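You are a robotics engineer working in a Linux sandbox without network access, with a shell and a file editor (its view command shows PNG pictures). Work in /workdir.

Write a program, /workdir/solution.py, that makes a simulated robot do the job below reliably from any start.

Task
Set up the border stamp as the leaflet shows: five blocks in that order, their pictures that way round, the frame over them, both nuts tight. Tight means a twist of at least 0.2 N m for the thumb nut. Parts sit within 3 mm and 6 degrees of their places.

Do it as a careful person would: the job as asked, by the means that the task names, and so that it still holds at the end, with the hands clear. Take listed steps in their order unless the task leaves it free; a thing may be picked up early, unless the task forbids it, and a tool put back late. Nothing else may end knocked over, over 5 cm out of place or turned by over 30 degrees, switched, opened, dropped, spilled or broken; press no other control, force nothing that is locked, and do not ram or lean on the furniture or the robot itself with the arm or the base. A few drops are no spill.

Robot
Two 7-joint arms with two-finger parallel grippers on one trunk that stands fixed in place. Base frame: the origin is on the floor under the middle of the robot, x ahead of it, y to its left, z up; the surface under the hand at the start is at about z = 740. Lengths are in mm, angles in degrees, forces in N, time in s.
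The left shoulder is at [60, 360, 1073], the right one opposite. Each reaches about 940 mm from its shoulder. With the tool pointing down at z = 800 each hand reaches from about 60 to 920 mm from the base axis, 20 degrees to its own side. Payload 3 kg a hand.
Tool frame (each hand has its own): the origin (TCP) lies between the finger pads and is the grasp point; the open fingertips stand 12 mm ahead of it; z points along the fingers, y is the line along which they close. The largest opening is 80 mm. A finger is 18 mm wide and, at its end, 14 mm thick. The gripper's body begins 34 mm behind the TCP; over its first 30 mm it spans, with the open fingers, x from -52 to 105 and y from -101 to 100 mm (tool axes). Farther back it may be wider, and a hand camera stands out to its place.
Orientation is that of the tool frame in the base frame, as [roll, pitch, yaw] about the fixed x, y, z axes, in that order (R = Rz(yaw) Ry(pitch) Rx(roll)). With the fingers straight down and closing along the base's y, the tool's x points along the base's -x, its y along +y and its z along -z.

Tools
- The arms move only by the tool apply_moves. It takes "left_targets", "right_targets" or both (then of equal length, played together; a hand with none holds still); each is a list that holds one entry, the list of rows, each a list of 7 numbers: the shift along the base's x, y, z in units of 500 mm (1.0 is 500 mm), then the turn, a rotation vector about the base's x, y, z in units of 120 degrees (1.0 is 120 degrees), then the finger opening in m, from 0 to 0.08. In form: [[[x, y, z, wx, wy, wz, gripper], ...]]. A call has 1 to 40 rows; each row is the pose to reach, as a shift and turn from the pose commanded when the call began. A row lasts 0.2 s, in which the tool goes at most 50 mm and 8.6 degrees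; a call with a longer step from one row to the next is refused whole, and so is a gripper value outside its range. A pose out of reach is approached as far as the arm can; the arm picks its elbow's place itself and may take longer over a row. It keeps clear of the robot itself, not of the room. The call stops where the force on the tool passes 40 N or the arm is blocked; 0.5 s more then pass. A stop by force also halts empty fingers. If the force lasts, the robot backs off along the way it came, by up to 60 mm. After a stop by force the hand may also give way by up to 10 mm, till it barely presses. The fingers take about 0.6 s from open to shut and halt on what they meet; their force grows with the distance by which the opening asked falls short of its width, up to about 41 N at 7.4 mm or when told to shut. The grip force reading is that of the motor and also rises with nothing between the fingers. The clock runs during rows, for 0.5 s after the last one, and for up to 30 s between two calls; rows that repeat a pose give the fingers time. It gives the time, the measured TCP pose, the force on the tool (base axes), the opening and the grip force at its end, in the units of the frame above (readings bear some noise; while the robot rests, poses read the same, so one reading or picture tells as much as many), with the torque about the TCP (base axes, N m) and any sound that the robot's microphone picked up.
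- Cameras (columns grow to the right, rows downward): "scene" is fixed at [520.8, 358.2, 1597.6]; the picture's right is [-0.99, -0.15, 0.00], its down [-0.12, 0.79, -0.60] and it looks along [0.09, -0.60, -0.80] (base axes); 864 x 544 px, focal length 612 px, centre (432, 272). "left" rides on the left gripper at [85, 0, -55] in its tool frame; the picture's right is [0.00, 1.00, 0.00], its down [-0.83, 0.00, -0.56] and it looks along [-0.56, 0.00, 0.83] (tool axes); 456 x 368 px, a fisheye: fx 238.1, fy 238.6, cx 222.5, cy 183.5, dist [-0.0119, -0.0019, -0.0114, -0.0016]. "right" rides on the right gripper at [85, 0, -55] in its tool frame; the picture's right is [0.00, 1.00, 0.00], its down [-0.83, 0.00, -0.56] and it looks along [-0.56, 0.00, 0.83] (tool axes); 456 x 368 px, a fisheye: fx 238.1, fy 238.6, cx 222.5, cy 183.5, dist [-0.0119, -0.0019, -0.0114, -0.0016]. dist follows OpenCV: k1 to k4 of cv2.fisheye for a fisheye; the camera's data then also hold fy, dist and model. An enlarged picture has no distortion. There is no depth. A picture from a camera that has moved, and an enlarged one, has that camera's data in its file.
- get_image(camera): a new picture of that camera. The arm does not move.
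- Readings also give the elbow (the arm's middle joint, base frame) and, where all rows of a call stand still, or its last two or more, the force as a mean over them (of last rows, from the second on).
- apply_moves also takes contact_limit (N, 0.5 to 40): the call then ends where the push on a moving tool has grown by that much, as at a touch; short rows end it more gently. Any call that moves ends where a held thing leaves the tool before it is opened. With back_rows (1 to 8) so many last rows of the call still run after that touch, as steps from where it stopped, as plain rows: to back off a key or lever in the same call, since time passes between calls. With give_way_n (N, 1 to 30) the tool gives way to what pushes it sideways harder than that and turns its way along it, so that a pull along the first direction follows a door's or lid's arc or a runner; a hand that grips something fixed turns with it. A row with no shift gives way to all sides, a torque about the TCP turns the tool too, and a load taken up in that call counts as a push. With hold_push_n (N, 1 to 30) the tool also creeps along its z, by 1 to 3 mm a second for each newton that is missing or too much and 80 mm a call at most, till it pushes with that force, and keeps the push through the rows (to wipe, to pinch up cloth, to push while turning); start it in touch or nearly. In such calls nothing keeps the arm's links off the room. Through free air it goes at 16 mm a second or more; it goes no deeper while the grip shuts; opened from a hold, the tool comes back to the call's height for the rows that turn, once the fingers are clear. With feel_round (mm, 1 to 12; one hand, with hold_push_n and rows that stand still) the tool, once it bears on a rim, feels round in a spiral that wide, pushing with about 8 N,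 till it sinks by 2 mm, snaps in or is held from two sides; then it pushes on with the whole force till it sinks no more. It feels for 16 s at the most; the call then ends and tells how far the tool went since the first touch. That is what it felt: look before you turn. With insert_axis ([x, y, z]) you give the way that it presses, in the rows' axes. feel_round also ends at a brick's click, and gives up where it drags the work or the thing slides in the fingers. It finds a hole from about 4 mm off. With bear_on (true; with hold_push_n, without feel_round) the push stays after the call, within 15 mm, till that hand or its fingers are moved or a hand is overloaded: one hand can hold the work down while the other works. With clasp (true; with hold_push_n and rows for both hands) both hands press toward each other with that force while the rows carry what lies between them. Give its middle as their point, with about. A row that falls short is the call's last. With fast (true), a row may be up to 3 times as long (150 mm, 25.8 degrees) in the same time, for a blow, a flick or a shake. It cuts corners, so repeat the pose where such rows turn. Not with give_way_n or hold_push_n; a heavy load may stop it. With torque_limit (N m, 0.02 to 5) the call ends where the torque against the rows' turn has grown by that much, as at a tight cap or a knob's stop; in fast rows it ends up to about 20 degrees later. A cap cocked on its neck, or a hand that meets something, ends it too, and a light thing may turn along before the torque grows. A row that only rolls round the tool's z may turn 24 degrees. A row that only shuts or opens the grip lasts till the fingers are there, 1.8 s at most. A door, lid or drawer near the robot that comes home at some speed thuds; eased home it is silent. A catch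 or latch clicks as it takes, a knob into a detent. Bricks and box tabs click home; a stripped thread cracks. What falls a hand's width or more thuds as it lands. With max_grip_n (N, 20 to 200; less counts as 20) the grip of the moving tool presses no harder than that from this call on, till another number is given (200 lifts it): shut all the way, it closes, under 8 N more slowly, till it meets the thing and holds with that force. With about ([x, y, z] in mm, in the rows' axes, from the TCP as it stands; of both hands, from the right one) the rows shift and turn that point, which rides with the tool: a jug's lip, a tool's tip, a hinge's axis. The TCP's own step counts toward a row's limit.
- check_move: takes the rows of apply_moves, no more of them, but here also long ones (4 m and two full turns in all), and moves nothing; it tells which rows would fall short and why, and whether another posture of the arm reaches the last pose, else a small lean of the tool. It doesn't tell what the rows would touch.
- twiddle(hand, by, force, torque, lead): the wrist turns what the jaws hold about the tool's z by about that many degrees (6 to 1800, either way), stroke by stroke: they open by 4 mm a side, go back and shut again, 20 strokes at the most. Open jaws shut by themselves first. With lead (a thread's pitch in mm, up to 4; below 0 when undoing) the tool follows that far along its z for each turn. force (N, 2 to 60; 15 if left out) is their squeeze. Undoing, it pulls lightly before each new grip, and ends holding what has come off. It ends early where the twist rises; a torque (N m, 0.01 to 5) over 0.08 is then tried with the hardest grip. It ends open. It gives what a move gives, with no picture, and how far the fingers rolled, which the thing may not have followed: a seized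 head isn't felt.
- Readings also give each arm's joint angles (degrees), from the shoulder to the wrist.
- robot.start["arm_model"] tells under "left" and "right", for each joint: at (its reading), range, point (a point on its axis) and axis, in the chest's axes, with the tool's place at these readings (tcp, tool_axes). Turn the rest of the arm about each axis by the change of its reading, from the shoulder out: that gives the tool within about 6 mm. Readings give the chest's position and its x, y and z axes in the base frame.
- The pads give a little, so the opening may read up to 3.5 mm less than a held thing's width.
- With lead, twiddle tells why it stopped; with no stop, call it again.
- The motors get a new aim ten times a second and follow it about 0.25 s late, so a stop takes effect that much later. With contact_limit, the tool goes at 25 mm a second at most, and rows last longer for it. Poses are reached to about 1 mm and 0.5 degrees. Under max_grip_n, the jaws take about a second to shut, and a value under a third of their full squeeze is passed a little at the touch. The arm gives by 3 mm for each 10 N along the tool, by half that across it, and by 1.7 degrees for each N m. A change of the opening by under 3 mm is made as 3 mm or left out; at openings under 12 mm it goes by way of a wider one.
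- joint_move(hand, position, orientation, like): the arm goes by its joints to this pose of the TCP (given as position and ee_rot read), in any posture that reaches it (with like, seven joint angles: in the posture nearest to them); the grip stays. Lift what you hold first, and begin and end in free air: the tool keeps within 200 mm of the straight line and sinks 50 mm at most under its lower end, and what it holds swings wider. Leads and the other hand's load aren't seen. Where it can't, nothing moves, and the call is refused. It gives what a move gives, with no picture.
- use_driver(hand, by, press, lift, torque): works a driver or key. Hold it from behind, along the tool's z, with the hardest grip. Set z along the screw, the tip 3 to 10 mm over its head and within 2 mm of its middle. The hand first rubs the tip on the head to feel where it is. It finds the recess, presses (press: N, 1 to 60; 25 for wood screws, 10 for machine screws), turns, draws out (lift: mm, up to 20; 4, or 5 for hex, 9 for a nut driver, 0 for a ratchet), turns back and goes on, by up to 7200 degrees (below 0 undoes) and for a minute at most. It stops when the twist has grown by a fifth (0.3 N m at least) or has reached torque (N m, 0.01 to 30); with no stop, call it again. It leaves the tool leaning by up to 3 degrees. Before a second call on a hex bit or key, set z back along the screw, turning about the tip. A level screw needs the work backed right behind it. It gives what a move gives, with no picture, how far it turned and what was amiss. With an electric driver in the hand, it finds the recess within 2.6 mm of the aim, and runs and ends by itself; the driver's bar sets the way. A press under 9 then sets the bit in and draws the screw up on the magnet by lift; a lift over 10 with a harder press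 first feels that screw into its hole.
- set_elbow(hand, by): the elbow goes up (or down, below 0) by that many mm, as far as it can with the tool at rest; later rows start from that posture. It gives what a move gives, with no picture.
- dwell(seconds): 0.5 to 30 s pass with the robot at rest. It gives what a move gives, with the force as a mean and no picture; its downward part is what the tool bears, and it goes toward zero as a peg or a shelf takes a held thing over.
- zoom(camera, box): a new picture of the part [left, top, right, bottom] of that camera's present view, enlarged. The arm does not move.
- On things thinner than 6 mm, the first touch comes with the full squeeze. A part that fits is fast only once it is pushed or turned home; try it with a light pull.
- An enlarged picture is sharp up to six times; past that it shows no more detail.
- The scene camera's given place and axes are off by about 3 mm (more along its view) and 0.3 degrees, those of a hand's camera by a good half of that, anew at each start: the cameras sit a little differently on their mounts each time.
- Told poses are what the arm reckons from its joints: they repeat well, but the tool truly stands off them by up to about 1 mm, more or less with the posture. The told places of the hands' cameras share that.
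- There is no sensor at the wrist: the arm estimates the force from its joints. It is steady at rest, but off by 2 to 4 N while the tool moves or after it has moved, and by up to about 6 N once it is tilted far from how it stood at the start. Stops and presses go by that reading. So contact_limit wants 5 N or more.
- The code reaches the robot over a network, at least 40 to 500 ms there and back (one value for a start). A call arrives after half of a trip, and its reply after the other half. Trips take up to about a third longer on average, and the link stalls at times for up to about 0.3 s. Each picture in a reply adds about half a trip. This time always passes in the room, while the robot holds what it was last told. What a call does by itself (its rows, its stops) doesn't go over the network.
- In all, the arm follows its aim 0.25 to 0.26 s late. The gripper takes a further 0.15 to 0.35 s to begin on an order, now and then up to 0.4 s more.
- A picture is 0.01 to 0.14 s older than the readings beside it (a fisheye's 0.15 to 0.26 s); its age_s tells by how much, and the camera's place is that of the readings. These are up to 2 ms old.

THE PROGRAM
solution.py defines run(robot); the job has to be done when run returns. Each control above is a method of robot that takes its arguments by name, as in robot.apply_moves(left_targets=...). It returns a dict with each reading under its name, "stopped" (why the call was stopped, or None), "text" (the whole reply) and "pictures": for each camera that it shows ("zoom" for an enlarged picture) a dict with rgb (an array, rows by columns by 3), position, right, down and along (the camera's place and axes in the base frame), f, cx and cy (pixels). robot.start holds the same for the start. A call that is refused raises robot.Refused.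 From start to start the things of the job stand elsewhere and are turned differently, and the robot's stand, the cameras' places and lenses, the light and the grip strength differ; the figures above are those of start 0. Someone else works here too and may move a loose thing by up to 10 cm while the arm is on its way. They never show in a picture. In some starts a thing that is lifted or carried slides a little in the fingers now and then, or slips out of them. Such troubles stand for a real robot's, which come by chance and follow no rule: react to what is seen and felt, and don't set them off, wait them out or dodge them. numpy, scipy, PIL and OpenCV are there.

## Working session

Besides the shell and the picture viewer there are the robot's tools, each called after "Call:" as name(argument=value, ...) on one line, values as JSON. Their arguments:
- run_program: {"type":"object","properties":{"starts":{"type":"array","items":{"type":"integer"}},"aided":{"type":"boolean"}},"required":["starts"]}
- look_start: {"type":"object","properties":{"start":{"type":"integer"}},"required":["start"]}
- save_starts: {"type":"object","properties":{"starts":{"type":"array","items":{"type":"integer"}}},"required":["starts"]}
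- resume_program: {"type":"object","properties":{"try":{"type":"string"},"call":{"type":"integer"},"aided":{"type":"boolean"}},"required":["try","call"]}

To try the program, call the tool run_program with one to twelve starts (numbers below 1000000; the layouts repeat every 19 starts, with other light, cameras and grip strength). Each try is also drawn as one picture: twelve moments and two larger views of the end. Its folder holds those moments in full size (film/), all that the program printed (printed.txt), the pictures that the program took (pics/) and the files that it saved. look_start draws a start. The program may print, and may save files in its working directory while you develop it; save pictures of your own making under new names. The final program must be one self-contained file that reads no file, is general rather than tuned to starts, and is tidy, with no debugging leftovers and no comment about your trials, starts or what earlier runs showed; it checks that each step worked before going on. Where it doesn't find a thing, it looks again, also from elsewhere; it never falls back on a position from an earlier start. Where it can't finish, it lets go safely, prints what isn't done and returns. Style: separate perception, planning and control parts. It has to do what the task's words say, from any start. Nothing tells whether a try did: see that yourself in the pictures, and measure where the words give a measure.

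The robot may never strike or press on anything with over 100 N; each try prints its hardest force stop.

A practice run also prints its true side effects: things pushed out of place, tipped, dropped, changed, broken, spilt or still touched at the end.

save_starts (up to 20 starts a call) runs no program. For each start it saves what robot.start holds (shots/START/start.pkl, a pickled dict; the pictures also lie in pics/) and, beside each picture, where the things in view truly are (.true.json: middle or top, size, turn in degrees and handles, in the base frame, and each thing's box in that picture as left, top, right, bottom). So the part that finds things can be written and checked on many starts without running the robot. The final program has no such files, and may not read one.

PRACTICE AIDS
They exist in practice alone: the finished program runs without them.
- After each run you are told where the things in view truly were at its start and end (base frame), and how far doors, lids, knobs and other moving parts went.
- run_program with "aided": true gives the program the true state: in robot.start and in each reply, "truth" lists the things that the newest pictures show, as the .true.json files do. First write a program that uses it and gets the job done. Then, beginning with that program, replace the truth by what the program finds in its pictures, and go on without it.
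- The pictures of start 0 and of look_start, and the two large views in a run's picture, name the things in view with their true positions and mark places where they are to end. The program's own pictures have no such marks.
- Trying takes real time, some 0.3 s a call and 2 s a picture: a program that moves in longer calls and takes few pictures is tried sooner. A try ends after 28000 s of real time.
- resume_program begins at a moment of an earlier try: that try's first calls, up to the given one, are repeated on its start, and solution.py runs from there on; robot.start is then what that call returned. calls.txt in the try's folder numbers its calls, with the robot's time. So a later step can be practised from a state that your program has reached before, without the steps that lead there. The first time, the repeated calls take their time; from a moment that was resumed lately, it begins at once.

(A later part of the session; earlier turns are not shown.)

```bash
cd /workdir; sed -n 1,340p src/p3_vision.py
```

```text
# ======================================================================================
# Perception: pictures and colours
# ======================================================================================

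# Where each block colour lies in the chroma plane: hue, saturation and its spread.
COLOURS = {"orange": (53, 0.56, 0.20), "yellow": (77, 0.52, 0.21), "pink": (16, 0.235, 0.10),
           "blue": (-108, 0.40, 0.18), "red": (33, 0.60, 0.24), "green": (142, 0.36, 0.16)}


def chroma(rgb):
    """Where colours lie in the chroma plane, whatever their brightness."""
    red, green, blue = np.moveaxis(rgb + 2, -1, 0)
    return np.array([1.225 * (red - green), 0.707 * (red + green - 2 * blue)]) / (red + green + blue)


class View:
    """A picture with its camera, the hand that bears it and other things that may hide a part."""

    def __init__(self, picture, offset=(0.0, 0.0, 0.0), hand=Boxes(), others=Boxes()):
        left, _, right = np.linalg.svd(np.transpose([picture[k] for k in ("right", "down", "along")]))
        self.axes = left @ right
        self.eye = np.asarray(picture["position"], float) + self.axes @ offset
        self.focal = np.array([picture["f"], picture.get("fy", picture["f"])])
        self.centre = np.array([picture["cx"], picture["cy"]]) - 0.5
        self.fisheye = np.asarray(picture["dist"]) if picture.get("model") == "fisheye" else None
        self.rgb = cv2.GaussianBlur(picture["rgb"].astype(np.float32), (0, 0), 0.7)
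        self.size = np.array(self.rgb.shape[1::-1])
        self.hand, self.blind = hand, hand + others
        self._cues = {}

    def _bend(self, angle):
        return 1 + sum(k * angle ** (2 * n + 2) for n, k in enumerate(self.fisheye))

    def project(self, points):
        local = (points - self.eye) @ self.axes
        if self.fisheye is None:
            return self.centre + self.focal * local[..., :2] / np.maximum(local[..., 2:], 1e-3)
        angle = np.minimum(np.arctan2(np.linalg.norm(local[..., :2], axis=-1), local[..., 2]), 1.4)
        return self.centre + self.focal * unit(local[..., :2]) * (angle * self._bend(angle))[..., None]

    def rays(self, pixels):
        flat = (np.asarray(pixels, float) - self.centre) / self.focal
        if self.fisheye is not None:
            radius = angle = np.linalg.norm(flat, axis=-1, keepdims=True)
            for _ in range(4):
                angle = np.minimum(radius / self._bend(angle), 1.4)
            flat = unit(flat) * np.tan(angle)
        return unit(np.concatenate([flat, np.ones_like(flat[..., :1])], axis=-1) @ self.axes.T)

    def on_level(self, pixel, height):
        """Where the ray through a pixel meets the level plane at this height."""
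        ray = self.rays(pixel)
        return self.eye + ray * (height - self.eye[2]) / min(ray[2], -1e-3)

    def pixel_size(self, point):
        return float(np.linalg.norm(point - self.eye) / self.focal[0])

    def covers(self, points, border=3):
        pixels = self.project(points)
        inside = ((pixels > border) & (pixels < self.size - 1 - border)).all(-1)
        return inside & (unit(points - self.eye) @ self.axes[:, 2] > 0.5)

    def shows(self, points):
        return self.covers(points) & ~self.blind.hide(self.eye, points)

    def sample(self, image, points):
        """The image at a two-dimensional array of points in space."""
        pixels = self.project(points).astype(np.float32)
        return cv2.remap(image, pixels, None, cv2.INTER_LINEAR, borderMode=cv2.BORDER_REPLICATE)

    def cue(self, name):
        """An image that is above zero where the picture looks like the named material."""
        if name not in self._cues:
            self._cues[name] = self._make_cue(name).astype(np.float32)
        return self._cues[name]

    def _make_cue(self, name):
        u, v = chroma(self.rgb)

        def tint(hue, saturation, spread, width):
            cos, sin = np.cos(np.radians(hue)), np.sin(np.radians(hue))
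            off = np.hypot((u * cos + v * sin - saturation) / spread, (v * cos - u * sin) / width)
            return np.clip(2 * (1 - off), -1, 1)

        if name in COLOURS:
            return tint(*COLOURS[name], 0.085 if name == "pink" else 0.11)
        if name == "wood":
            return tint(56, 0.21, 0.13, 0.08)
        if name == "warm":
            return (0.4 * u + 0.92 * v) / 0.1
        if name == "ground":
            return np.clip(np.minimum(-0.85 * u - 0.53 * v - 0.03, 0.24 - np.hypot(u, v)) / 0.03, -1, 1)
        if name == "grey":
            return np.clip((0.115 - np.hypot(u, v)) / 0.05, -1.5, 1)
        if name == "bright":
            total = self.rgb.sum(2) + 6
            return np.log(total / np.median(total)) / 0.25
        if name == "pale":
            return np.minimum(np.minimum(self.cue("grey"), -self.cue("ground")), self.cue("bright") + 1)
        raise KeyError(name)

    @cached_property
    def clear_pixels(self):
        """Mask of the pixels that the lens shows past the hand."""
        rows, columns = np.mgrid[2:self.size[1]:4, 2:self.size[0]:4]
        far = self.eye + 2000 * self.rays(np.c_[columns.ravel(), rows.ravel()])
        clear = ~self.hand.hide(self.eye, far) & (unit(far - self.eye) @ self.axes[:, 2] > 0.55)
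        clear = ndimage.binary_erosion(clear.reshape(rows.shape), iterations=2, border_value=1)
        return cv2.resize(clear.astype(np.uint8), tuple(self.size), interpolation=cv2.INTER_NEAREST) > 0

    def sees_clearly(self, grid):
        return self.covers(grid) & (self.sample(self.clear_pixels.astype(np.float32), grid) > 0.5)


def plane_grid(pose, xs, ys):
    """Points of a pose's x-y plane, with x along the columns and y along the rows."""
    x, y = np.meshgrid(xs, ys)
    return carry(pose, np.stack([x, y, np.zeros_like(x)], axis=-1))


def blobs(mask, least):
    """The connected parts of a mask that have at least so many pixels, with holes filled."""
    count, labels, stats, _ = cv2.connectedComponentsWithStats(mask.astype(np.uint8))
    return [ndimage.binary_fill_holes(labels == k) for k in range(1, count)
            if stats[k, cv2.CC_STAT_AREA] >= least]


def middle_of(mask):
    return np.argwhere(mask).mean(0)[::-1]


# ======================================================================================
# Perception: finding things in a wide picture
# ======================================================================================

def find_strip(views, height, cues, inside, around, yaws):
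    """Best level placement of a flat shape; returns (pose, match from 0 to 1).

    `inside` and `around` are rectangles (x from, x to, y from, y to) in the shape's frame,
    which should show the first and the second of the cues.
    """
    step = 3.0
    xs, ys = np.arange(280, 1100, step), np.arange(-750, 450, step)
    grid = plane_grid(shift(z=height), xs, ys)
    weights = [view.sees_clearly(grid) * 1e6 / ((grid - view.eye) ** 2).sum(-1) for view in views]
    maps = [((0.005 + sum(weight * (view.sample(view.cue(name), grid) > 0) for view, weight in zip(views, weights)))
             / (0.01 + sum(weights))).astype(np.float32) for name in cues]
    radius = np.ceil(np.abs(around).max() * 1.1 / step)
    offsets = np.arange(-radius, radius + 1) * step
    best = (None, 0.0)
    for yaw in yaws:
        x, y, _ = np.moveaxis(plane_grid(turn(Z, -yaw), offsets, offsets), -1, 0)
        match = 1.0
        for image, group in [(maps[0], inside)] + [(maps[1], [span]) for span in around]:
            kernel = sum((x > a) & (x < b) & (y > c) & (y < d) for a, b, c, d in group).astype(np.float32)
            share = cv2.filter2D(image, -1, kernel / kernel.sum(), borderType=cv2.BORDER_CONSTANT)
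            match = match * (share if image is maps[0] else 0.6 + 0.4 * share)
        row, column = np.unravel_index(match.argmax(), match.shape)
        if match[row, column] > best[1]:
            best = (shift(xs[column], ys[row], height) @ turn(Z, yaw), float(match[row, column]))
    return best


def spot_holder(views):
    around = [(-70, 70, 28, 40), (-70, 70, -62, -50), (134, 146, -25, 25), (-146, -134, -25, 25)]
    pose, match = find_strip(views, HOLDER_Z, ("wood", "ground"), [(-120, 120, -21, 21)], around,
                             np.arange(-180, 0, 4.0))
    return pose if match > 0.45 else None


def spot_frame(views, height):
    inside = [(-112, -65, -20, 20), (65, 112, -20, 20), (-65, 65, 12, 20), (-65, 65, -20, -12)]
    around = [(-110, 110, 25, 31), (-110, 110, -34, -28), (118, 126, -20, 20), (-126, -118, -20, 20),
              (-58, 58, -6, 6)]
    pose, match = find_strip(views, height, ("pale", "ground"), inside, around, np.arange(-180, 0, 3.0))
    return pose @ shift(z=-FRAME_SIZE[2]) if match > 0.4 else None


def spot_leaflet(views):
    around = [(-200, 200, -14, -2), (-230, -216, -4, 10), (216, 230, -4, 10)]
    pose, match = find_strip(views, TABLE_Z, ("pale", "ground"), [(-208, 208, 2, 12)], around,
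                             np.arange(-130, -49, 2.0))
    return pose @ turn(X, LEAFLET_LEAN) if match > 0.5 else None


def ground_around(view, place, radius):
    """The share of a circle round a place that shows the mat or the table."""
    angles = np.linspace(0, 2 * np.pi, 40, endpoint=False)
    ring = place + radius * np.c_[np.cos(angles), np.sin(angles), np.zeros(40)]
    return float(np.mean(view.sample(view.cue("ground"), ring[None]) > 0))


def spot_blocks(view, colour, height):
    """Candidates (score, place) for the block of this colour."""
    found = []
    mask = ndimage.binary_opening((view.cue(colour) > 0) & view.clear_pixels, np.ones((2, 2)))
    for blob in blobs(ndimage.binary_closing(mask, iterations=2), 25):
        place = view.on_level(middle_of(blob), height)
        area = blob.sum() * view.pixel_size(place) ** 2
        ground = ground_around(view, place, 38)
        if 200 < area < 2200 and ground > 0.15 and view.pixel_size(place) < 2.6:
            found.append((min(area / 700, 1) * min(ground / 0.4, 1) - 0.1 * view.pixel_size(place), place))
    return found


def spot_nuts(view, height):
    """Candidates (score, place) for nuts: colourless discs on the ground, best with a brass eye."""
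    xs, ys = (np.arange(-420, 420, 1.5) + view.eye[k] for k in (0, 1))
    grid = plane_grid(shift(z=height), xs, ys)
    seen = view.sees_clearly(grid)
    radius = np.hypot(*np.mgrid[-16:17, -16:17]) * 1.5

    def mean_over(image, inner, outer):
        kernel = ((radius >= inner) & (radius <= outer)).astype(np.float32)
        return cv2.filter2D(image.astype(np.float32), -1, kernel / kernel.sum())

    ground, grey, warm, bright = (view.sample(view.cue(name), grid)
                                  for name in ("ground", "grey", "warm", "bright"))
    body = mean_over(seen & (ground < 0.3) & (grey > -0.3) & (bright < 2.5), 6.5, 11)
    free = mean_over(ground > 0, 19, 24)
    brass = mean_over(warm, 0, 5) - mean_over(warm, 7, 11)
    score = body * np.clip(free / 0.7, 0, 1) * np.clip(0.45 + brass, 0, 1.5)
    peaks = (score > 0.35) & (score == ndimage.maximum_filter(score, 21))
    return [(score[tuple(at)] / 1.5 - 0.1 * view.pixel_size(grid[tuple(at)]), grid[tuple(at)])
            for at in np.argwhere(peaks)]


# ======================================================================================
# Perception: fitting a part's outline to close pictures
# ======================================================================================

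@dataclass
class Edges:
    """Points on edges; across each, along its normal, the cue falls (None: any contrast will do)."""
    points: np.ndarray
    normals: np.ndarray
    cue: str | None

    def only(self, keep):
        return Edges(self.points[keep], self.normals[keep], self.cue)

    def at(self, pose):
        return Edges(carry(pose, self.points), self.normals @ pose[:3, :3].T, self.cue)


@dataclass
class Fit:
    pose: np.ndarray
    support: float  # the share of the visible outline that the pictures bear out


def sight_normals(points, tangents, outward, eye):
    """Directions across both the edge and the line of sight, pointing out of the part."""
    normals = unit(np.cross(tangents, points - eye))
    return normals * np.where((normals * outward).sum(-1, keepdims=True) < 0, -1, 1)


def line_edges(start, end, outward, eye, cue, spacing=2.0):
    start, end = np.array(start, float), np.array(end, float)
    points = np.linspace(start, end, max(2, int(np.linalg.norm(end - start) / spacing)))
    return Edges(points, sight_normals(points, end - start, np.asarray(outward), eye), cue)


def rectangle_edges(x, size, height, eye, cue, corner=1.5, hole=False):
    """The sides of a level rectangle around (x, 0), less its corners."""
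    a, b = np.array(size[:2]) / 2
    sides = [((x - a + corner, side * b, height), (x + a - corner, side * b, height), side * Y)
             for side in (-1, 1)]
    sides += [((x + side * a, corner - b, height), (x + side * a, b - corner, height), side * X)
              for side in (-1, 1)]
    return [line_edges(start, end, -out if hole else out, eye, cue) for start, end, out in sides]


def circle_edges(centre, radius, eye, cue, count=40, hole=False):
    angles = np.linspace(0, 2 * np.pi, count, endpoint=False)
    radial = np.c_[np.cos(angles), np.sin(angles), np.zeros(count)]
    points = centre + radius * radial
    return Edges(points, sight_normals(points, np.cross(Z, radial), -radial if hole else radial, eye), cue)


def cylinder_edges(foot, radius, height, eye, cue, spacing=1.0):
    """The two straight sides of an upright cylinder's silhouette."""
    toward = (eye - foot) * (1, 1, 0)
    angle = np.degrees(np.arccos(min(radius / np.linalg.norm(toward), 1.0)))
    sides = [turn(Z, side * angle)[:3, :3] @ unit(toward) for side in (-1, 1)]
    return [line_edges(foot + radius * out + Z, foot + radius * out + (height - 1) * Z, out, eye, cue, spacing)
            for out in sides]


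def block_outline(colour, glare=0.0):
    """The silhouette of the two rounded boxes that make a block.

    Faces seen at less than the angle `glare` are left out, as they may mirror the room.
    """
    def outline(eye):
        points, normals = [np.empty((0, 3))], [np.empty((0, 3))]
        for k in (0, 1):
            middle, core = BLOCK.poses[k, :3, 3], BLOCK.halves[k] - BLOCK_ROUNDING
            other = Boxes(BLOCK.poses[1 - k], BLOCK.halves[1 - k] + 0.2)
            for along, corner in itertools.product(range(3), CORNERS):
                if corner[along] > 0:
                    continue
                tangent = np.eye(3)[along]
                start, outward = middle + corner * core, corner * (1 - tangent)
                line = line_edges(start, start + 2 * core * tangent, outward, eye, colour, 1.2)
                if ((line.normals[0] * outward >= 0).all()
                        and (unit(eye - start) * outward).max() >= np.sin(np.radians(glare))):
                    rim = line.points + BLOCK_ROUNDING * line.normals
                    free = ~other.hide(eye, rim, -np.inf)
                    points.append(rim[free])
                    normals.append(line.normals[free])
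        return [Edges(np.concatenate(points), np.concatenate(normals), colour)]
    return outline


def holder_outline(empty_pockets):
    def outline(eye):
        edges = [line_edges((-70, side * 22, 0), (70, side * 22, 0), side * Y, eye, "bright")
                 for side in (-1, 1)]
        for pocket in empty_pockets:
            edges += rectangle_edges(POCKET_XS[pocket], POCKET_SIZE, 0, eye, "bright", hole=True)
        for x in STUD_XS:
            edges += cylinder_edges(x * X, STUD_RADIUS, STUD_HEIGHT - 1, eye, "grey")
            foot = circle_edges(x * X, STUD_RADIUS, eye, "grey", 24)
            edges.append(foot.only(unit(foot.points - x * X) @ unit((eye - x * X) * (1, 1, 0)) > 0.2))
        return edges
    return outline


def stud_outline(eye):
    """A stud, with the origin in the middle of its tip."""
    return (cylinder_edges(-11 * Z, STUD_RADIUS, 11, eye, None, 0.4)
            + [circle_edges(0 * Z, STUD_TIP_RADIUS, eye, "bright", 40)])


def frame_outline(eye):
    top = FRAME_SIZE[2]
    return (rectangle_edges(0, FRAME_SIZE, top, eye, "bright", corner=5)
```

```bash
cd /workdir; sed -n 340,661p src/p3_vision.py
```

```text
    return (rectangle_edges(0, FRAME_SIZE, top, eye, "bright", corner=5)
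            + rectangle_edges(0, FRAME_WINDOW, top, eye, "bright", hole=True)
            + [circle_edges((x, 0, top), FRAME_HOLE_RADIUS, eye, "bright", 24, hole=True) for x in STUD_XS])


def nut_ring_outline(eye):
    face = (NUT_HEIGHT if eye[2] > NUT_HEIGHT / 2 else 0.0) * Z
    return [circle_edges(face, NUT_RING[1], eye, "bright", 60),
            circle_edges(face, NUT_RING[0], eye, "bright", 40, hole=True)]


def nut_outline(eye):
    """The brass ring, the fluted rim round it and what shows of the other rim."""
    angles, pitch = np.linspace(0, 360, 120, endpoint=False), 360 / NUT_FLUTES
    off_flute = wrap(angles * NUT_FLUTES) / NUT_FLUTES / (0.277 * pitch)
    radii = NUT_RADIUS - NUT_FLUTE_DEPTH * np.maximum(1 - off_flute ** 2, 0)
    rim = radii[:, None] * np.c_[np.cos(np.radians(angles)), np.sin(np.radians(angles)), 0 * angles]
    tangents = np.roll(rim, -1, axis=0) - np.roll(rim, 1, axis=0)
    edges = nut_ring_outline(eye)
    for height, outward in ((0.0, -1), (NUT_HEIGHT, 1)):
        points = rim + height * Z
        seen = ((eye[2] - height) * outward > 0) | ((unit(rim) * unit(eye - points)).sum(1) > 0.25)
        normals = sight_normals(points, tangents, unit(rim) + 0.01 * outward * Z, eye)
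        edges.append(Edges(points, normals, None).only(seen))
    return edges


def leaflet_outline(eye):
    half = LEAFLET_SIZE[0] / 2
    edges = [line_edges((5 - half, 0, 0), (half - 5, 0, 0), -Y, eye, "pale", 6)]
    return edges + [line_edges((side * half, 4, 0), (side * half, 110, 0), side * X, eye, "pale", 3)
                    for side in (-1, 1)]


def find_edges(view, edges, reach):
    """How far along its normal each edge point is seen (NaN where it is not seen)."""
    step = 0.7 * view.pixel_size(edges.points.mean(0))
    count = int(max(reach / step, 3)) + 4
    offsets = np.arange(-count, count + 1) * step
    lines = edges.points[:, None] + offsets[:, None] * edges.normals[:, None]
    contrast = np.linalg.norm(np.gradient(view.sample(view.rgb, lines), axis=1), axis=2)[:, 3:-3]
    fall = np.ones_like(contrast)
    if edges.cue:
        cue = view.sample(view.cue(edges.cue), lines)
        fall = np.clip(cue[:, :-6] - cue[:, 6:], 0, 1)
    offsets = offsets[3:-3]
    best = (contrast * fall * np.exp(-0.7 * (offsets / offsets[-1]) ** 2))[:, 1:-1].argmax(1) + 1
    rows = np.arange(len(best))
    before, peak, after = (contrast[rows, best + k] for k in (-1, 0, 1))
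    fine = np.clip((after - before) / np.maximum(2 * (2 * peak - before - after), 1e-6), -1, 1)
    return np.where((fall[rows, best] > 0.3) & (peak > 1.0), offsets[best] + fine * step, np.nan)


def fit_outline(views, outline, pose, reaches=(4, 2, 1, 0.5, 0.5), tilt_spread=20.0, place_spread=20.0,
                axis=Z, spin_spread=20.0):
    """Refines a pose until the outline lies on the edges in the pictures.

    The spreads tell how far the fit may stray from the given pose where the edges say little:
    by a spin about the axis, by a tilt of that axis and by a shift.
    """
    first, support = pose, 0.0
    lever = np.radians(1.0)
    stiffness = np.diag(np.repeat([place_spread, tilt_spread], 3) ** -2.0)
    stiffness[3:, 3:] += np.outer(axis, axis) * (spin_spread ** -2.0 - tilt_spread ** -2.0)
    for reach in reaches:
        slopes, gaps, pixels = [], [], []
        for view in views:
            for edges in outline(carry(invert(pose), view.eye)):
                edges = edges.at(pose)
                edges = edges.only(view.shows(edges.points))
                if len(edges.points):
                    gaps.append(find_edges(view, edges, reach))
                    slopes.append(np.c_[edges.normals, lever * np.cross(edges.points - pose[:3, 3], edges.normals)])
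                    pixels.append(np.full(len(edges.points), view.pixel_size(edges.points.mean(0))))
        if not gaps:
            return Fit(pose, 0.0)
        slopes, gaps, pixels = (np.concatenate(parts) for parts in (slopes, gaps, pixels))
        found, gaps = np.isfinite(gaps), np.nan_to_num(gaps)
        strayed = np.r_[pose[:3, 3] - first[:3, 3], rotation_vector(pose[:3, :3] @ first[:3, :3].T)]
        change = np.zeros(6)
        for scale in (1.0, 0.5, 0.25, 0.15, 0.15):
            misfit = (gaps - slopes @ change) / np.maximum(scale * reach, 0.6 * pixels)
            weights = found / (1 + misfit ** 2) / (2 * pixels + 0.2 * reach) ** 2
            change = np.linalg.solve((slopes.T * weights) @ slopes + stiffness,
                                     (slopes.T * weights) @ gaps - stiffness @ strayed)
        support = float(np.mean(found & (np.abs(gaps - slopes @ change) < 0.25 + pixels)))
        pose = shift(*change[:3]) @ turned_in_place(pose, turn(unit(change[3:]), np.linalg.norm(change[3:])))
    return Fit(pose, support if found.sum() >= 25 else 0.0)


def fit_in_fingers(view, outline, tool, expected, pitches, tilt_spread):
    """Fits a part that is held between the pads, where it may have slid and pitched."""
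    def fit_from(pose, reaches):
        return fit_outline([view], outline, pose, reaches, tilt_spread, 20.0, tool[:3, 1], 60.0)

    fit = fit_from(expected, (3, 2, 1, 0.5, 0.5))
    if fit.support > 0.94:
        return fit
    across = unit(np.cross(Y, carry(invert(tool), view.eye)))
    slid = [fit_from(tool @ shift(*offset * across) @ turn(Y, pitch) @ invert(tool) @ expected, (3, 2, 1, 0.5))
            for offset in range(-12, 13, 4) for pitch in pitches]
    best = max(slid, key=lambda other: other.support - 0.002 * sum(pose_gap(other.pose, expected)))
    best = fit_from(best.pose, (1, 0.5, 0.5))
    return best if best.support > fit.support + 0.04 else fit


def locate_frame(views):
    """The frame's pose, on its rests, on the table or on the holder; None if it is not seen."""
    for height in TABLE_Z + np.array([22.0, 7.0, 57.0]):
        guess = spot_frame(views, height)
        if guess is not None:
            fit = fit_outline(views, frame_outline, guess, (9, 6, 4, 3, 2, 1, 0.5, 0.5))
            if fit.support > 0.75:
                return fit
    return None


def camera_offset(views, fits, known=None):
    """Where the camera truly sits, in its own axes, and the holder's place; None if the views disagree.

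    A camera that is off its told place sees the holder shifted, and the shift turns with it.
    """
    slopes = [np.c_[np.eye(3), -view.axes] / 0.5 for view in views]
    values = [fit.pose[:3, 3] / 0.5 for fit in fits]
    spreads = np.array([100.0, 100.0, 0.2, 3.0, 3.0, 3.0] if known is None else [0.3] * 3 + [3.0] * 3)
    expected = np.r_[fits[0].pose[:2, 3] if known is None else known[:2], HOLDER_Z, 0.0, 0.0, 0.0]
    solution = np.linalg.lstsq(np.vstack(slopes + [np.diag(1 / spreads)]),
                               np.concatenate(values + [expected / spreads]), rcond=None)[0]
    misfit = np.abs(np.vstack(slopes) @ solution - np.concatenate(values)).max() * 0.5
    return (solution[3:], solution[:3]) if misfit < 2.0 else None


def spread_directions(count):
    heights = 1 - 2 * (np.arange(count) + 0.5) / count
    angles = np.arange(count) * np.pi * (3 - np.sqrt(5))
    return np.c_[np.sqrt(1 - heights ** 2)[:, None] * np.c_[np.cos(angles), np.sin(angles)], heights]


BLOCK_TURNS = np.array([(swing(Z, axis) @ turn(Z, spin))[:3, :3]
                        for axis in spread_directions(260) for spin in range(0, 180, 12)])


def block_blob(view, colour, near):
    """The patch of this colour that best fits a block near a place, or None."""
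    size = view.pixel_size(near)
    mask = ndimage.binary_opening(view.cue(colour) > 0, iterations=max(1, int(0.6 / size)))
    patches = blobs(ndimage.binary_closing(mask, iterations=max(1, int(1.0 / size))), 200 / size ** 2)
    return min(patches, key=lambda patch: np.linalg.norm(middle_of(patch) - view.project(near)), default=None)


def block_guesses(view, blob, near, count):
    """Poses whose convex silhouette is most like the patch's, all well apart."""
    border = cv2.convexHull(np.argwhere(blob)[:, ::-1].astype(np.float32))[:, 0]
    frame = swing(Z, view.rays(middle_of(blob)))[:3, :3]
    rays, distance = view.rays(border) @ frame, np.linalg.norm(near - view.eye)
    angles = np.linspace(0, 2 * np.pi, 32, endpoint=False)
    sides = np.c_[np.cos(angles), np.sin(angles)]
    seen = (distance * rays[:, :2] / rays[:, 2:] @ sides.T).max(0) - BLOCK_ROUNDING
    core = Boxes(BLOCK.poses, BLOCK.halves - BLOCK_ROUNDING).corners().reshape(-1, 3) - BLOCK_MIDDLE
    corners = core @ BLOCK_TURNS.swapaxes(1, 2) @ frame
    widths = (corners[..., :2] / (1 + corners[..., 2:] / distance) @ sides.T).max(1)
    shifts = (seen - widths) @ sides / 16
    scales = np.clip(seen.mean() / widths.mean(1), 0.9, 1.12)
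    misfit = np.abs(seen - shifts @ sides.T - scales[:, None] * widths).mean(1)
    guesses = []
    while len(guesses) < count:
        k = misfit.argmin()
        middle = view.eye + frame @ np.r_[shifts[k], distance] / scales[k]
        guesses.append(pose_of(BLOCK_TURNS[k], middle - BLOCK_TURNS[k] @ BLOCK_MIDDLE))
        alike = (BLOCK_TURNS[:, :, 2] @ BLOCK_TURNS[k, :, 2] > 0.93) & (
            np.abs(BLOCK_TURNS[:, :, 0] @ BLOCK_TURNS[k, :, 0]) > 0.9)
        misfit[alike] = np.inf
    return guesses


def block_mismatch(view, colour, pose):
    """The area in mm2 over which a picture disagrees with the block at this pose."""
    middle = carry(pose, BLOCK_MIDDLE)
    steps = np.arange(-30, 30, 0.6)
    grid = plane_grid(pose_of(swing(Z, middle - view.eye)[:3, :3], middle), steps, steps)
    points = grid.reshape(-1, 3)
    coloured = view.sample(view.cue(colour), grid).ravel() > 0
    wrong = Boxes(BLOCK.poses, BLOCK.halves - 0.2).at(pose).hide(view.eye, points, -np.inf) != coloured
    if carry(invert(pose), view.eye)[2] > BLOCK_TOP:
        relief, core = (Boxes.spanning((-half, half, -half, half, BLOCK_TOP, BLOCK_TOP + 1.4)).at(pose)
                        .hide(view.eye, points, -np.inf) for half in (8.5, 2.0))
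        wrong = np.where(core, coloured, wrong & ~relief)
    return float((wrong & view.shows(points)).sum() * 0.36)


def locate_block(views, colour, near):
    """The block's pose in any attitude, up to a half turn about its axis; None if it is not seen."""
    best, least = None, np.inf
    for view in views:
        blob = block_blob(view, colour, near)
        for guess in block_guesses(view, blob, near, 8) if blob is not None else ():
            fit = fit_outline(views, block_outline(colour), guess, (4, 3, 2, 1, 0.5))
            cost = np.mean([block_mismatch(seen, colour, fit.pose) for seen in views])
            cost += 100 * (1 - fit.support)
            if cost < least:
                best, least = fit, cost
    return best if least < 130 and best.support > 0.6 else None


def brass_rings(view, near):
    """Ellipses of bright rings round dark holes that have the size of a nut's, nearest first."""
    width = 2 * NUT_RING[1] / view.pixel_size(near)
    rings = []
    for level in np.geomspace(30, 235, 14):
        mask = (view.rgb[..., 0] > level).astype(np.uint8)
        contours, links = cv2.findContours(mask, cv2.RETR_CCOMP, cv2.CHAIN_APPROX_NONE)
        for hole, (*_, parent) in zip(contours, links[0] if contours else ()):
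            if parent < 0 or len(hole) < 12:
                continue
            outer, inner = cv2.fitEllipse(contours[parent]), cv2.fitEllipse(hole)
            filled = cv2.contourArea(contours[parent]) / max(np.pi / 4 * np.prod(outer[1]), 1e-6)
            if (0.7 < outer[1][1] / width < 1.5 and 0.55 < inner[1][1] / outer[1][1] < 0.85
                    and np.hypot(*np.subtract(outer[0], inner[0])) < 0.08 * width and abs(filled - 1) < 0.04):
                rings.append((np.array(outer[0]), (np.array(outer[1]) + inner[1]) / 2, outer[2]))
    return sorted(rings, key=lambda ring: np.linalg.norm(ring[0] - view.project(near)))


def nut_guesses(view, ring):
    """The two poses of a nut whose ring would look like this ellipse."""
    centre, (narrow, wide), angle = ring
    along = wide / 2 * np.array([-np.sin(np.radians(angle)), np.cos(np.radians(angle))])
    ray, ends = view.rays(centre), view.rays([centre - along, centre + along])
    face = view.eye + ray * sum(NUT_RING) / np.linalg.norm(ends[1] - ends[0])
    lean = np.degrees(np.arccos(narrow / wide))
    return [shift(*face) @ turn(unit(ends[1] - ends[0]), side * lean) @ swing(Z, -ray) @ shift(z=-NUT_HEIGHT)
            for side in (-1, 1)]


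def refine_nut(views, pose, **spreads):
    """Fits the ring first, and then the whole outline at each turn of the flutes."""
    pose = fit_outline(views, nut_ring_outline, pose, (3, 2, 1, 0.5), **spreads).pose
    return max((fit_outline(views, nut_outline, pose @ turn(Z, spin), (1.5, 1, 0.7, 0.5, 0.4), **spreads)
                for spin in np.arange(4) * 90 / NUT_FLUTES), key=lambda fit: fit.support)


def locate_nut(views, near):
    """The nut's pose, with its z upward; None if it is not seen."""
    fits = [refine_nut(views, guess) for view in views
            for ring in brass_rings(view, near)[:1] for guess in nut_guesses(view, ring)]
    best = max(fits, key=lambda fit: fit.support, default=None)
    if best is None or best.support < 0.55:
        return None
    return best if best.pose[2, 2] > 0 else Fit(best.pose @ shift(z=NUT_HEIGHT) @ turn(X, 180), best.support)


# ======================================================================================
# Perception: the leaflet and the blocks' pictures
# ======================================================================================

MOTIF_STEPS = np.linspace(-0.5, 0.5, 48) * BLOCK_WIDTH
MOTIF_INNER = (slice(4, -4),) * 2


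def face_colour(patch):
    """The colour of a block's face round its picture."""
    rim = np.maximum(*np.abs(np.meshgrid(MOTIF_STEPS, MOTIF_STEPS)))
    return np.median(patch[(rim > 7.0) & (rim < 8.8)], axis=0)


def motif_of(patch):
    """From 0 on a face's colour to 1 on its dark picture."""
    face = face_colour(patch)
    tint = face - face.mean()
    return np.clip(1 - patch @ tint / max(face @ tint, 1e-6), 0, 1).astype(np.float32)


def colour_name(rgb):
    def distance(name):
        hue, saturation, _ = COLOURS[name]
        return np.hypot(*(chroma(rgb) - saturation * np.array([np.cos(np.radians(hue)), np.sin(np.radians(hue))])))
    return min(COLOURS, key=distance)


def read_row(view, leaflet):
    """The top view's five (colour, picture) from left to right; None if it can't be read."""
    step = 0.25
    xs, ys = (np.arange(-reach, reach, step) + middle for reach, middle in zip((75, 45), LEAFLET_TOP_VIEW))
    grid = plane_grid(leaflet, xs, ys)
    sheet = view.sample(view.rgb, grid)
    sheet /= np.median(sheet[view.covers(grid)], axis=0)
    ink = ((sheet.min(2) < 0.42) | (np.ptp(sheet, axis=2) > 0.2)) & view.covers(grid)
    for blob in blobs(ndimage.binary_opening(ndimage.binary_closing(ink, iterations=2), iterations=4), 500 / step ** 2):
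        (column, row), sides, angle = cv2.minAreaRect(np.argwhere(blob)[:, ::-1].astype(np.float32))
        if not (5.2 < max(sides) / min(sides) < 6.5 and blob.sum() > 0.88 * np.prod(sides)):
            continue
        scale = max(sides) * step / (FRAME_WINDOW[0] + 0.8)
        window = leaflet @ shift(xs[0] + column * step, ys[0] + row * step) @ turn(Z, wrap(4 * angle) / 4)
        grey = view.sample(view.rgb, plane_grid(window, scale * POCKET_XS, scale * np.array([-16, 16])))
        faces = [view.sample(view.rgb, plane_grid(window, scale * (x + MOTIF_STEPS), scale * MOTIF_STEPS))
                 * grey.mean() / grey.mean((0, 1)) for x in POCKET_XS]
        row = [(colour_name(face_colour(face)), motif_of(face)) for face in faces]
        if len(dict(row)) == len(row):
            return row
    return None


def likeness(motif, seen):
    return float(cv2.matchTemplate(motif * np.pad(np.ones((42, 42), np.float32), 3), seen[MOTIF_INNER],
                                   cv2.TM_CCOEFF_NORMED).max())


def lopsidedness(motif):
    """How much a half turn changes a picture."""
    return likeness(motif, motif) - likeness(motif[::-1, ::-1], motif)


def way_round(view, pose, motif):
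    """Above zero if the block's picture lies as the motif does, below zero if it is reversed."""
    eye = carry(invert(pose), view.eye) - BLOCK_TOP * Z
    grid = plane_grid(pose @ shift(z=BLOCK_TOP + BLOCK_RELIEF), MOTIF_STEPS, MOTIF_STEPS)
    if unit(eye)[2] < 0.4 or not view.shows(grid[8:-7:8, 8:-7:8].reshape(-1, 3)).all():
        return 0.0
    seen = motif_of(view.sample(view.rgb, grid))
    wall = BLOCK_RELIEF * eye[1::-1] / eye[2] * len(MOTIF_STEPS) / BLOCK_WIDTH
    upright, reverse = (likeness(np.max([ndimage.shift(picture, wall * part, order=1) for part in (0, 0.5, 1)], axis=0),
                                 seen) for picture in (motif, motif[::-1, ::-1]))
    return upright - reverse
```

```bash
cd /workdir; cat src/p4_scene.py src/p5_arm.py
```

```text
# ======================================================================================
# Perception: what is known of each thing
# ======================================================================================

class Part:
    """A loose thing. `pose` is how it is thought to lie; `seat` is its place in the holder's frame."""

    reversible = True   # whether it may be seated either way round
    level_within = 5.0  # a smaller tilt is taken to be an error of sight

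    def __init__(self, name, seat=None):
        self.name, self.seat = name, seat
        self.pose = self.hint = None  # the hint is where to look for it first
        self.sure = False             # whether it has been seen closely since it last moved
        self.oriented = self.reversible
        self.seated = False

    @property
    def place(self):
        return carry(self.pose, self.middle)

    def boxes(self):
        return self.shape.at(self.pose)

    def seats(self, holder):
        return [holder @ self.seat @ symmetry for symmetry in self.symmetries]

    def nearest_seat(self, holder, pose):
        return min(self.seats(holder), key=lambda seat: pose_gap(seat, pose)[1])

    def settled(self, pose):
        """The pose that it falls into when it is let go on the table."""
        ups = [attitude[2, :3] for attitude in self.attitudes]
        up = max(ups, key=lambda up: up @ pose[2, :3])
        turned = turned_about(pose, swing(pose[:3, :3] @ up, Z), self.middle)
        return shift(z=TABLE_Z - self.shape.at(turned).lowest()) @ turned

    def expect(self, pose):
        self.pose, self.hint, self.sure = pose, carry(pose, self.middle), False

    def note(self, pose, views):
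        """Takes in a pose that was fitted to these views."""
        level = tilt_of(pose) < self.level_within
        self.expect(turned_about(pose, swing(pose[:3, 2], Z), self.middle) if level else pose)
        self.sure = True

    def wants_another_look(self, views):
        return not views[-1].covers(self.boxes().corners()).all()

    def in_hand_field(self, pose, tool):
        """The middle and the width of a picture that shows how it lies in the fingers."""
        return carry(pose, self.middle), 0.85 * self.field

    def is_in_seat(self, holder):
        distance, angle = pose_gap(self.pose, self.nearest_seat(holder, self.pose))
        return self.oriented and distance < 2.5 and angle < self.level_within + 0.5


class Block(Part):
    shape, middle, width, field = BLOCK, BLOCK_MIDDLE, BLOCK_WIDTH, 100.0
    entry, standoff, holder_sight = POCKET_DEPTH, (0.0, 0.0, POCKET_DEPTH + 12), (0.0, 0.0, POCKET_DEPTH)
    attitudes = [np.eye(4), turn(Y, 92), turn(Y, -92), turn(X, 98), turn(X, -98)]

    def __init__(self, colour, motif=None, pocket=None):
        self.reversible = motif is None or lopsidedness(motif) < 0.035
        super().__init__(f"{colour} block",
                         None if pocket is None else shift(POCKET_XS[pocket], 0, -POCKET_DEPTH))
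        self.colour, self.motif, self.pocket = colour, motif, pocket
        self.symmetries = [np.eye(4), turn(Z, 180)] if self.reversible else [np.eye(4)]

    def spot(self, views):
        return [found for view in views for found in spot_blocks(view, self.colour, TABLE_Z + 24)]

    def locate(self, views, near):
        return locate_block(views, self.colour, near)

    def refine(self, views, pose):
        return fit_outline(views, block_outline(self.colour), pose, (3, 2, 1, 0.5, 0.5))

    def fit_held(self, view, tool, expected):
        across = max(np.r_[expected[:3, :3].T, -expected[:3, :3].T], key=lambda axis: axis @ tool[:3, 1])
        squared = turned_about(expected, swing(across, tool[:3, 1]), self.middle)
        return fit_in_fingers(view, block_outline(self.colour, glare=35), tool, squared, range(-32, 33, 8), 0.3)

    def note(self, pose, views):
        if not self.reversible:
            score = max((way_round(view, pose, self.motif) for view in views), key=abs)
            if abs(score) > 0.35 * lopsidedness(self.motif):
                pose, self.oriented = pose @ turn(Z, 0 if score > 0 else 180), True
        super().note(pose, views)

    def wants_another_look(self, views):
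        return (super().wants_another_look(views) or (not self.oriented and tilt_of(self.pose) < 45)
                or (len(views) < 2 and tilt_of(self.pose) > 1))


class Nut(Part):
    shape, middle, width, field = NUT, NUT_HEIGHT / 2 * Z, 25.6, 80.0
    entry, standoff = STUD_PLAIN_END, (0.0, 0.0, STUD_PLAIN_END + 25)
    attitudes = [np.eye(4), turn(X, 180)]
    symmetries = [turn(Z, angle) for angle in np.arange(NUT_FLUTES) * 360 / NUT_FLUTES]

    def __init__(self):
        super().__init__("nut", shift(z=STUD_HEIGHT - STUD_PLAIN_END))
        self.tight = False

    def spot(self, views):
        return [found for view in views for found in spot_nuts(view, TABLE_Z + 18)]

    def locate(self, views, near):
        return locate_nut(views, near)

    def refine(self, views, pose):
        return refine_nut(views, pose, tilt_spread=3.0)

    def fit_held(self, view, tool, expected):
        fit = refine_nut([view], expected, tilt_spread=3.0)
        afresh = locate_nut([view], carry(expected, self.middle)) if fit.support < 0.85 else None
        if afresh is None or afresh.support < fit.support + 0.04:
            return fit
        poses = [afresh.pose @ flip @ symmetry for symmetry in self.symmetries
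                 for flip in (np.eye(4), shift(z=NUT_HEIGHT) @ turn(X, 180))]
        return Fit(min(poses, key=lambda pose: pose_gap(pose, expected)[1]), afresh.support)

    def wants_another_look(self, views):
        return super().wants_another_look(views) or len(views) < 2

    def height_over_frame(self, holder):
        return carry(invert(holder), self.pose[:3, 3])[2] - FRAME_SEAT_Z - FRAME_SIZE[2]

    def is_in_seat(self, holder):
        offset = carry(invert(holder @ self.seat), self.pose[:3, 3])
        return (np.hypot(*offset[:2]) < 3.0 and offset[2] < 2.5 and tilt_of(self.pose) < 10
                and self.height_over_frame(holder) > -2.5)


class Frame(Part):
    shape, middle, width, field = FRAME, FRAME_SIZE[2] / 2 * Z, FRAME_SIZE[1], 300.0
    entry = BLOCK_TOP + BLOCK_RELIEF - POCKET_DEPTH
    standoff, holder_sight = (0.0, -50.0, entry + 18), (0.0, 0.0, 0.0)
    attitudes = [np.eye(4)]
    symmetries = [np.eye(4), turn(Z, 180)]
    level_within = 1.0

    def __init__(self):
        super().__init__("frame", shift(z=FRAME_SEAT_Z))

    def spot(self, views):
        poses = (spot_frame(views, TABLE_Z + height) for height in (22, 7, 57))
        return [(1.0, pose[:3, 3]) for pose in itertools.islice((p for p in poses if p is not None), 1)]

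    def locate(self, views, near):
        return locate_frame(views)

    def refine(self, views, pose):
        return fit_outline(views, frame_outline, pose, (3, 2, 1, 0.5, 0.5))

    def fit_held(self, view, tool, expected):
        return fit_in_fingers(view, frame_outline, tool, expected, range(-15, 16, 3), 10.0)

    def wants_another_look(self, views):
        return views[-1].covers(self.boxes().corners()).mean() < 0.5

    def in_hand_field(self, pose, tool):
        return carry(pose, self.middle) + 55 * tool[:3, 0], 130.0


class Scene:
    """The holder, the leaflet and the parts, and the room that they leave."""

    GROUND_GIVE = 2.0  # the ground is modelled this much too low, as fingertips may come close to it

    def __init__(self):
        self.holder = self.leaflet = self.frame = None
        self.parts, self.nuts = [], []

    def list_parts(self, row):
        """Sets up the parts in the order of their use, and the spare blocks after them."""
        self.frame, self.nuts = Frame(), [Nut() for _ in STUD_XS]
        self.parts = [Block(colour, motif, pocket) for pocket, (colour, motif) in enumerate(row)]
        self.parts += [self.frame, *self.nuts] + [Block(colour) for colour in COLOURS if colour not in dict(row)]

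    def share_out_studs(self):
        """Gives each nut the stud on its own side."""
        nuts = sorted(self.nuts, key=lambda nut: carry(invert(self.holder), nut.place)[0])
        for nut, x, side in zip(nuts, STUD_XS, ("left", "right")):
            nut.name, nut.seat[0, 3] = f"{side} nut", x

    def twins_of(self, part):
        return [nut for nut in self.nuts if nut is not part] if part in self.nuts else []

    def blocks_in_row(self):
        return [part for part in self.parts if isinstance(part, Block) and part.seat is not None]

    def empty_pockets(self):
        taken = [block.pocket for block in self.blocks_in_row() if block.seated]
        return [pocket for pocket in range(len(POCKET_XS)) if pocket not in taken]

    def note_holder(self, pose):
        """Takes in the holder's pose; the parts seated in it go with it."""
        pose = shift(*pose[:2, 3], HOLDER_Z) @ turn(Z, heading(pose[:3, 0]))
        for part in self.parts:
            if part.seated:
                part.pose = pose @ invert(self.holder) @ part.pose
        self.holder = pose

    def note_fall(self, part):
        """Takes in that a part has fallen from where it was, and may have hit others."""
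        part.hint, part.pose, part.sure = np.r_[part.place[:2], TABLE_Z + 20], None, False
        for other in self.parts:
            if other.pose is not None and np.linalg.norm((other.place - part.hint)[:2]) < 120:
                other.sure = False

    def fixtures(self):
        """The table, the board with the holder, the leaflet and the bounds of the work place."""
        boxes = Boxes.spanning((250, 1500, -1200, 1200, TABLE_Z - 100, TABLE_Z - self.GROUND_GIVE))
        if self.holder is None:
            return boxes + Boxes.spanning((800, 1500, -1200, 1200, TABLE_Z, TABLE_Z + 200))
        length, width, top = MAT_SIZE[0] / 2 + 3, MAT_SIZE[1] / 2 + 3, TABLE_Z + MAT_SIZE[2] - HOLDER_Z
        board = HOLDER + FRAME_RESTS + Boxes.spanning(
            (-length, length, -width, width, top - 20, top - self.GROUND_GIVE), (575, 700, -600, 600, -100, 700))
        leaflet = (LEAFLET.at(self.leaflet) if self.leaflet is not None else
                   Boxes.spanning((-500, 500, 0, 297, -60, 0)).at(self.holder @ shift(0, 120, -53) @ turn(X, 63)))
        return boxes + board.at(self.holder) + leaflet

    def _part_boxes(self, without, seated=()):
        boxes = Boxes()
        for part in self.parts:
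            if part in seated:
                boxes += part.shape.at(self.holder @ part.seat)
            elif part.pose is not None and part not in without:
                boxes += part.boxes()
        return boxes

    def obstacles(self, without=(), seated=()):
        """Everything but the parts `without`, with the parts `seated` taken to be in their seats."""
        return self.fixtures() + self._part_boxes(without, seated)

    def screens(self, without):
        """What may hide a part, or the holder if `without` names none, from a camera."""
        return self._part_boxes(without) + (HOLDER.at(self.holder) if any(without) else Boxes())


# ======================================================================================
# Planning: the arms
# ======================================================================================

DOWN = pose_of(np.diag([-1.0, 1.0, -1.0]))  # fingers down, camera on the robot's side
FINGERTIP = 12.0                            # ahead of the TCP
CAMERA_MOUNT = np.array([85.0, 0.0, -55.0])
GRIPPER_BODY = Boxes.spanning(
    (-22, 22, -101, 101, -60, -34), (-29, 29, -103, 103, -112, -60), (-52, -29, -17, 17, -82, -45),
    (79, 110, -17, 17, -82, -48), (29, 85, -8, 8, -97, -68), (-45, 45, -100, 90, -150, -108),
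    (-45, 45, -45, 45, -260, -150))


def finger_boxes(opening):
    """Both fingers in the tool frame: the pad and two steps of the slanting shank."""
    spans = []
    for side in (-1, 1):
        for half, inner, outer, low, high in ((9, 0, 14, -6, FINGERTIP), (10, 7, 20, -15, -6),
                                              (11, 10, 26, -34, -15)):
            spans.append((-half, half, side * (opening / 2 + inner), side * (opening / 2 + outer),
                          low, high))
    return Boxes.spanning(*spans)


class ArmModel:
    """Kinematics of one arm, to tell which poses it reaches with its elbow up."""

    STRETCH = 706.0      # shoulder to wrist, a little short of straight
    JOINT_MARGIN = np.array([5, 5, 5, 5, 90, 40, 14.0])  # keeps the wrist from flipping, too
    LINK_RADIUS = 62.0

    def __init__(self, start, side):
        model = start["arm_model"][side]
        chest = pose_of(np.transpose(start["chest axes"]), start["chest position"])
        self.zero = np.array(model["at"], float)
        self.limits = np.array(model["range"], float)
        self.points = carry(chest, model["point"])
        self.axes = unit(np.array(model["axis"]) @ chest[:3, :3].T)
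        self.tool = chest @ pose_of(np.transpose(model["tool_axes"]), model["tcp"])
        self.shoulder = self.points[0]
        wrist = carry(invert(self.tool), self.points[5])
        self.wrist_behind, self.wrist_beside = -wrist[2], np.hypot(*wrist[:2])

    def forward(self, joints):
        """The tool's pose, and a point and the axis of each joint."""
        chain, points, axes = np.eye(4), np.empty((7, 3)), np.empty((7, 3))
        for k, angle in enumerate(joints - self.zero):
            points[k], axes[k] = carry(chain, self.points[k]), chain[:3, :3] @ self.axes[k]
            step = turn(self.axes[k], angle)
            step[:3, 3] = self.points[k] - step[:3, :3] @ self.points[k]
            chain = chain @ step
        return chain @ self.tool, points, axes

    def _first_guess(self, target):
        joints = np.array([0.0, 20.0, 0.0, 100.0, 0.0, 60.0, 0.0])
        joints[0] = heading(target[:3, 3] - self.shoulder) * np.sign(self.axes[0, 2])
        tool, _, axes = self.forward(joints)
        aligned = swing(tool[:3, 2], target[:3, 2]) @ tool
        joints[6] = rotation_vector(target[:3, :3] @ aligned[:3, :3].T) @ target[:3, 2]
        joints[6] *= np.sign(axes[6] @ tool[:3, 2])
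        return joints

    def within_stretch(self, target):
        """Whether the wrist, which sits behind and beside the tool's axis, is near enough."""
        behind = carry(target, (0, 0, -self.wrist_behind)) - self.shoulder
        along = behind @ target[:3, 2]
        across = np.sqrt(behind @ behind - along ** 2) - self.wrist_beside
        return np.hypot(along, across) < self.STRETCH + 4

    def solve(self, target):
        """Joint angles for a pose, or None where it is not comfortably within reach."""
        if not self.within_stretch(target):
            return None
        joints = self._first_guess(target)
        for _ in range(25):
            tool, points, axes = self.forward(joints)
            error = np.r_[(target[:3, 3] - tool[:3, 3]) / 300,
                          np.radians(rotation_vector(target[:3, :3] @ tool[:3, :3].T)),
                          -0.05 * np.radians(joints[2])]
            if np.abs(error[:6]).max() < 2e-3:
                break
            slopes = np.vstack([np.cross(axes, tool[:3, 3] - points).T / 300, axes.T,
                                0.05 * np.eye(7)[2]])
            step = np.linalg.solve(slopes.T @ slopes + 1e-3 * np.eye(7), slopes.T @ error)
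            joints = joints + np.degrees(step) / max(1.0, np.abs(step).max() / 0.5)
            joints[3] = max(joints[3], 30.0)
        else:
            return None
        middle = self.limits.mean(1)
        joints = middle + wrap(joints - middle)
        spare = np.ptp(self.limits, axis=1) / 2 - np.abs(joints - middle)
        if (spare < self.JOINT_MARGIN).any() or np.linalg.norm(points[4] - self.shoulder) > self.STRETCH:
            return None
        return joints

    def forearm_clearance(self, joints, obstacles):
        points = self.forward(joints)[1]
        return obstacles.distance(np.linspace(points[3], points[4], 6)).min() - self.LINK_RADIUS


def stance_of(pose):
    """A tool pose as place, lean (a level rotation vector) and yaw, which blend well."""
    lean = swing(-Z, pose[:3, 2])
    return np.r_[pose[:3, 3], rotation_vector(lean)[:2], heading(-lean[:3, :3].T @ pose[:3, 0])]


def pose_from(stance):
    lean = np.r_[stance[3:5], 0.0]
    return shift(*stance[:3]) @ turn(unit(lean), np.linalg.norm(lean)) @ turn(Z, stance[5]) @ DOWN


def straight_rows(first, last, step):
    """Poses on the straight way between two that lie close together, one for each row."""
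    spin = rotation_vector(last[:3, :3] @ first[:3, :3].T)
    way, angle = last[:3, 3] - first[:3, 3], np.linalg.norm(spin)
    count = int(np.ceil(max(np.linalg.norm(way) / step, angle / 6.0, 1.0)))
    return [shift(*way * part) @ turned_in_place(first, turn(unit(spin), angle * part))
            for part in np.arange(1, count + 1) / count]


def rows_between(stances, step=45.0):
    """Poses through the stances, close enough for one row each, with a pause at each corner."""
    poses = []
    for a, b in zip(stances, stances[1:]):
        change = b - a
        turning = np.linalg.norm(change[3:5]) + abs(change[5])
        if np.linalg.norm(change[:3]) + turning < 0.01:
            continue
        count = int(np.ceil(max(np.linalg.norm(change[:3]) / step, turning / 8.0)))
        poses += poses[-1:] + [pose_from(a + change * k / count) for k in range(1, count + 1)]
    return poses or [pose_from(stances[-1])]


def plan_route(arm, pose, joints, target, shape, keep_outs):
    """Rows that take the tool, of this shape, to the target in free air; None if there are none.

    `keep_outs` holds pairs of boxes and the gap to keep from them, which may narrow near the ends.
    """
    goal_joints = arm.solve(target)
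    if goal_joints is None:
        return None
    first, last = stance_of(pose), stance_of(target)
    change = (goal_joints - joints) * np.sign(arm.axes[:, 2])
    expected = change[0] + change[2] + change[6]
    last[5] = first[5] + expected + wrap(last[5] - first[5] - expected)

    def keeps_clear(rows, boxes, gap):
        at_first, at_last = (shape.at(end).clearance(boxes) - 0.5 for end in (pose, target))
        return all(shape.at(row).clearance(boxes) >= min(gap, at_first + 0.25 * pose_gap(row, pose)[0],
                                                         at_last + 0.25 * pose_gap(row, target)[0])
                   for row in rows)

    def drawn_back(stance, height, pull):
        moved = stance.copy()
        moved[2] = max(stance[2], height)
        moved[:2] -= pull * unit(stance[:2] - arm.shoulder[:2])
        return moved

    ways = [[first, last]]
    for pull, rise in itertools.product((0, 90, 180), (140, 200)):
        height = TABLE_Z + rise
        ways.append([first, drawn_back(first, height, 0), drawn_back(first, height, pull),
                     drawn_back(last, height, pull), drawn_back(last, height, 0), last])
    for way in ways:
        rows = rows_between(way)
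        if (all(pose_gap(row, pose)[0] < 60 or arm.within_stretch(row) for row in rows)
                and all(keeps_clear(rows_between(way, step=15.0), *keep_out) for keep_out in keep_outs)):
            return rows
    return None
```

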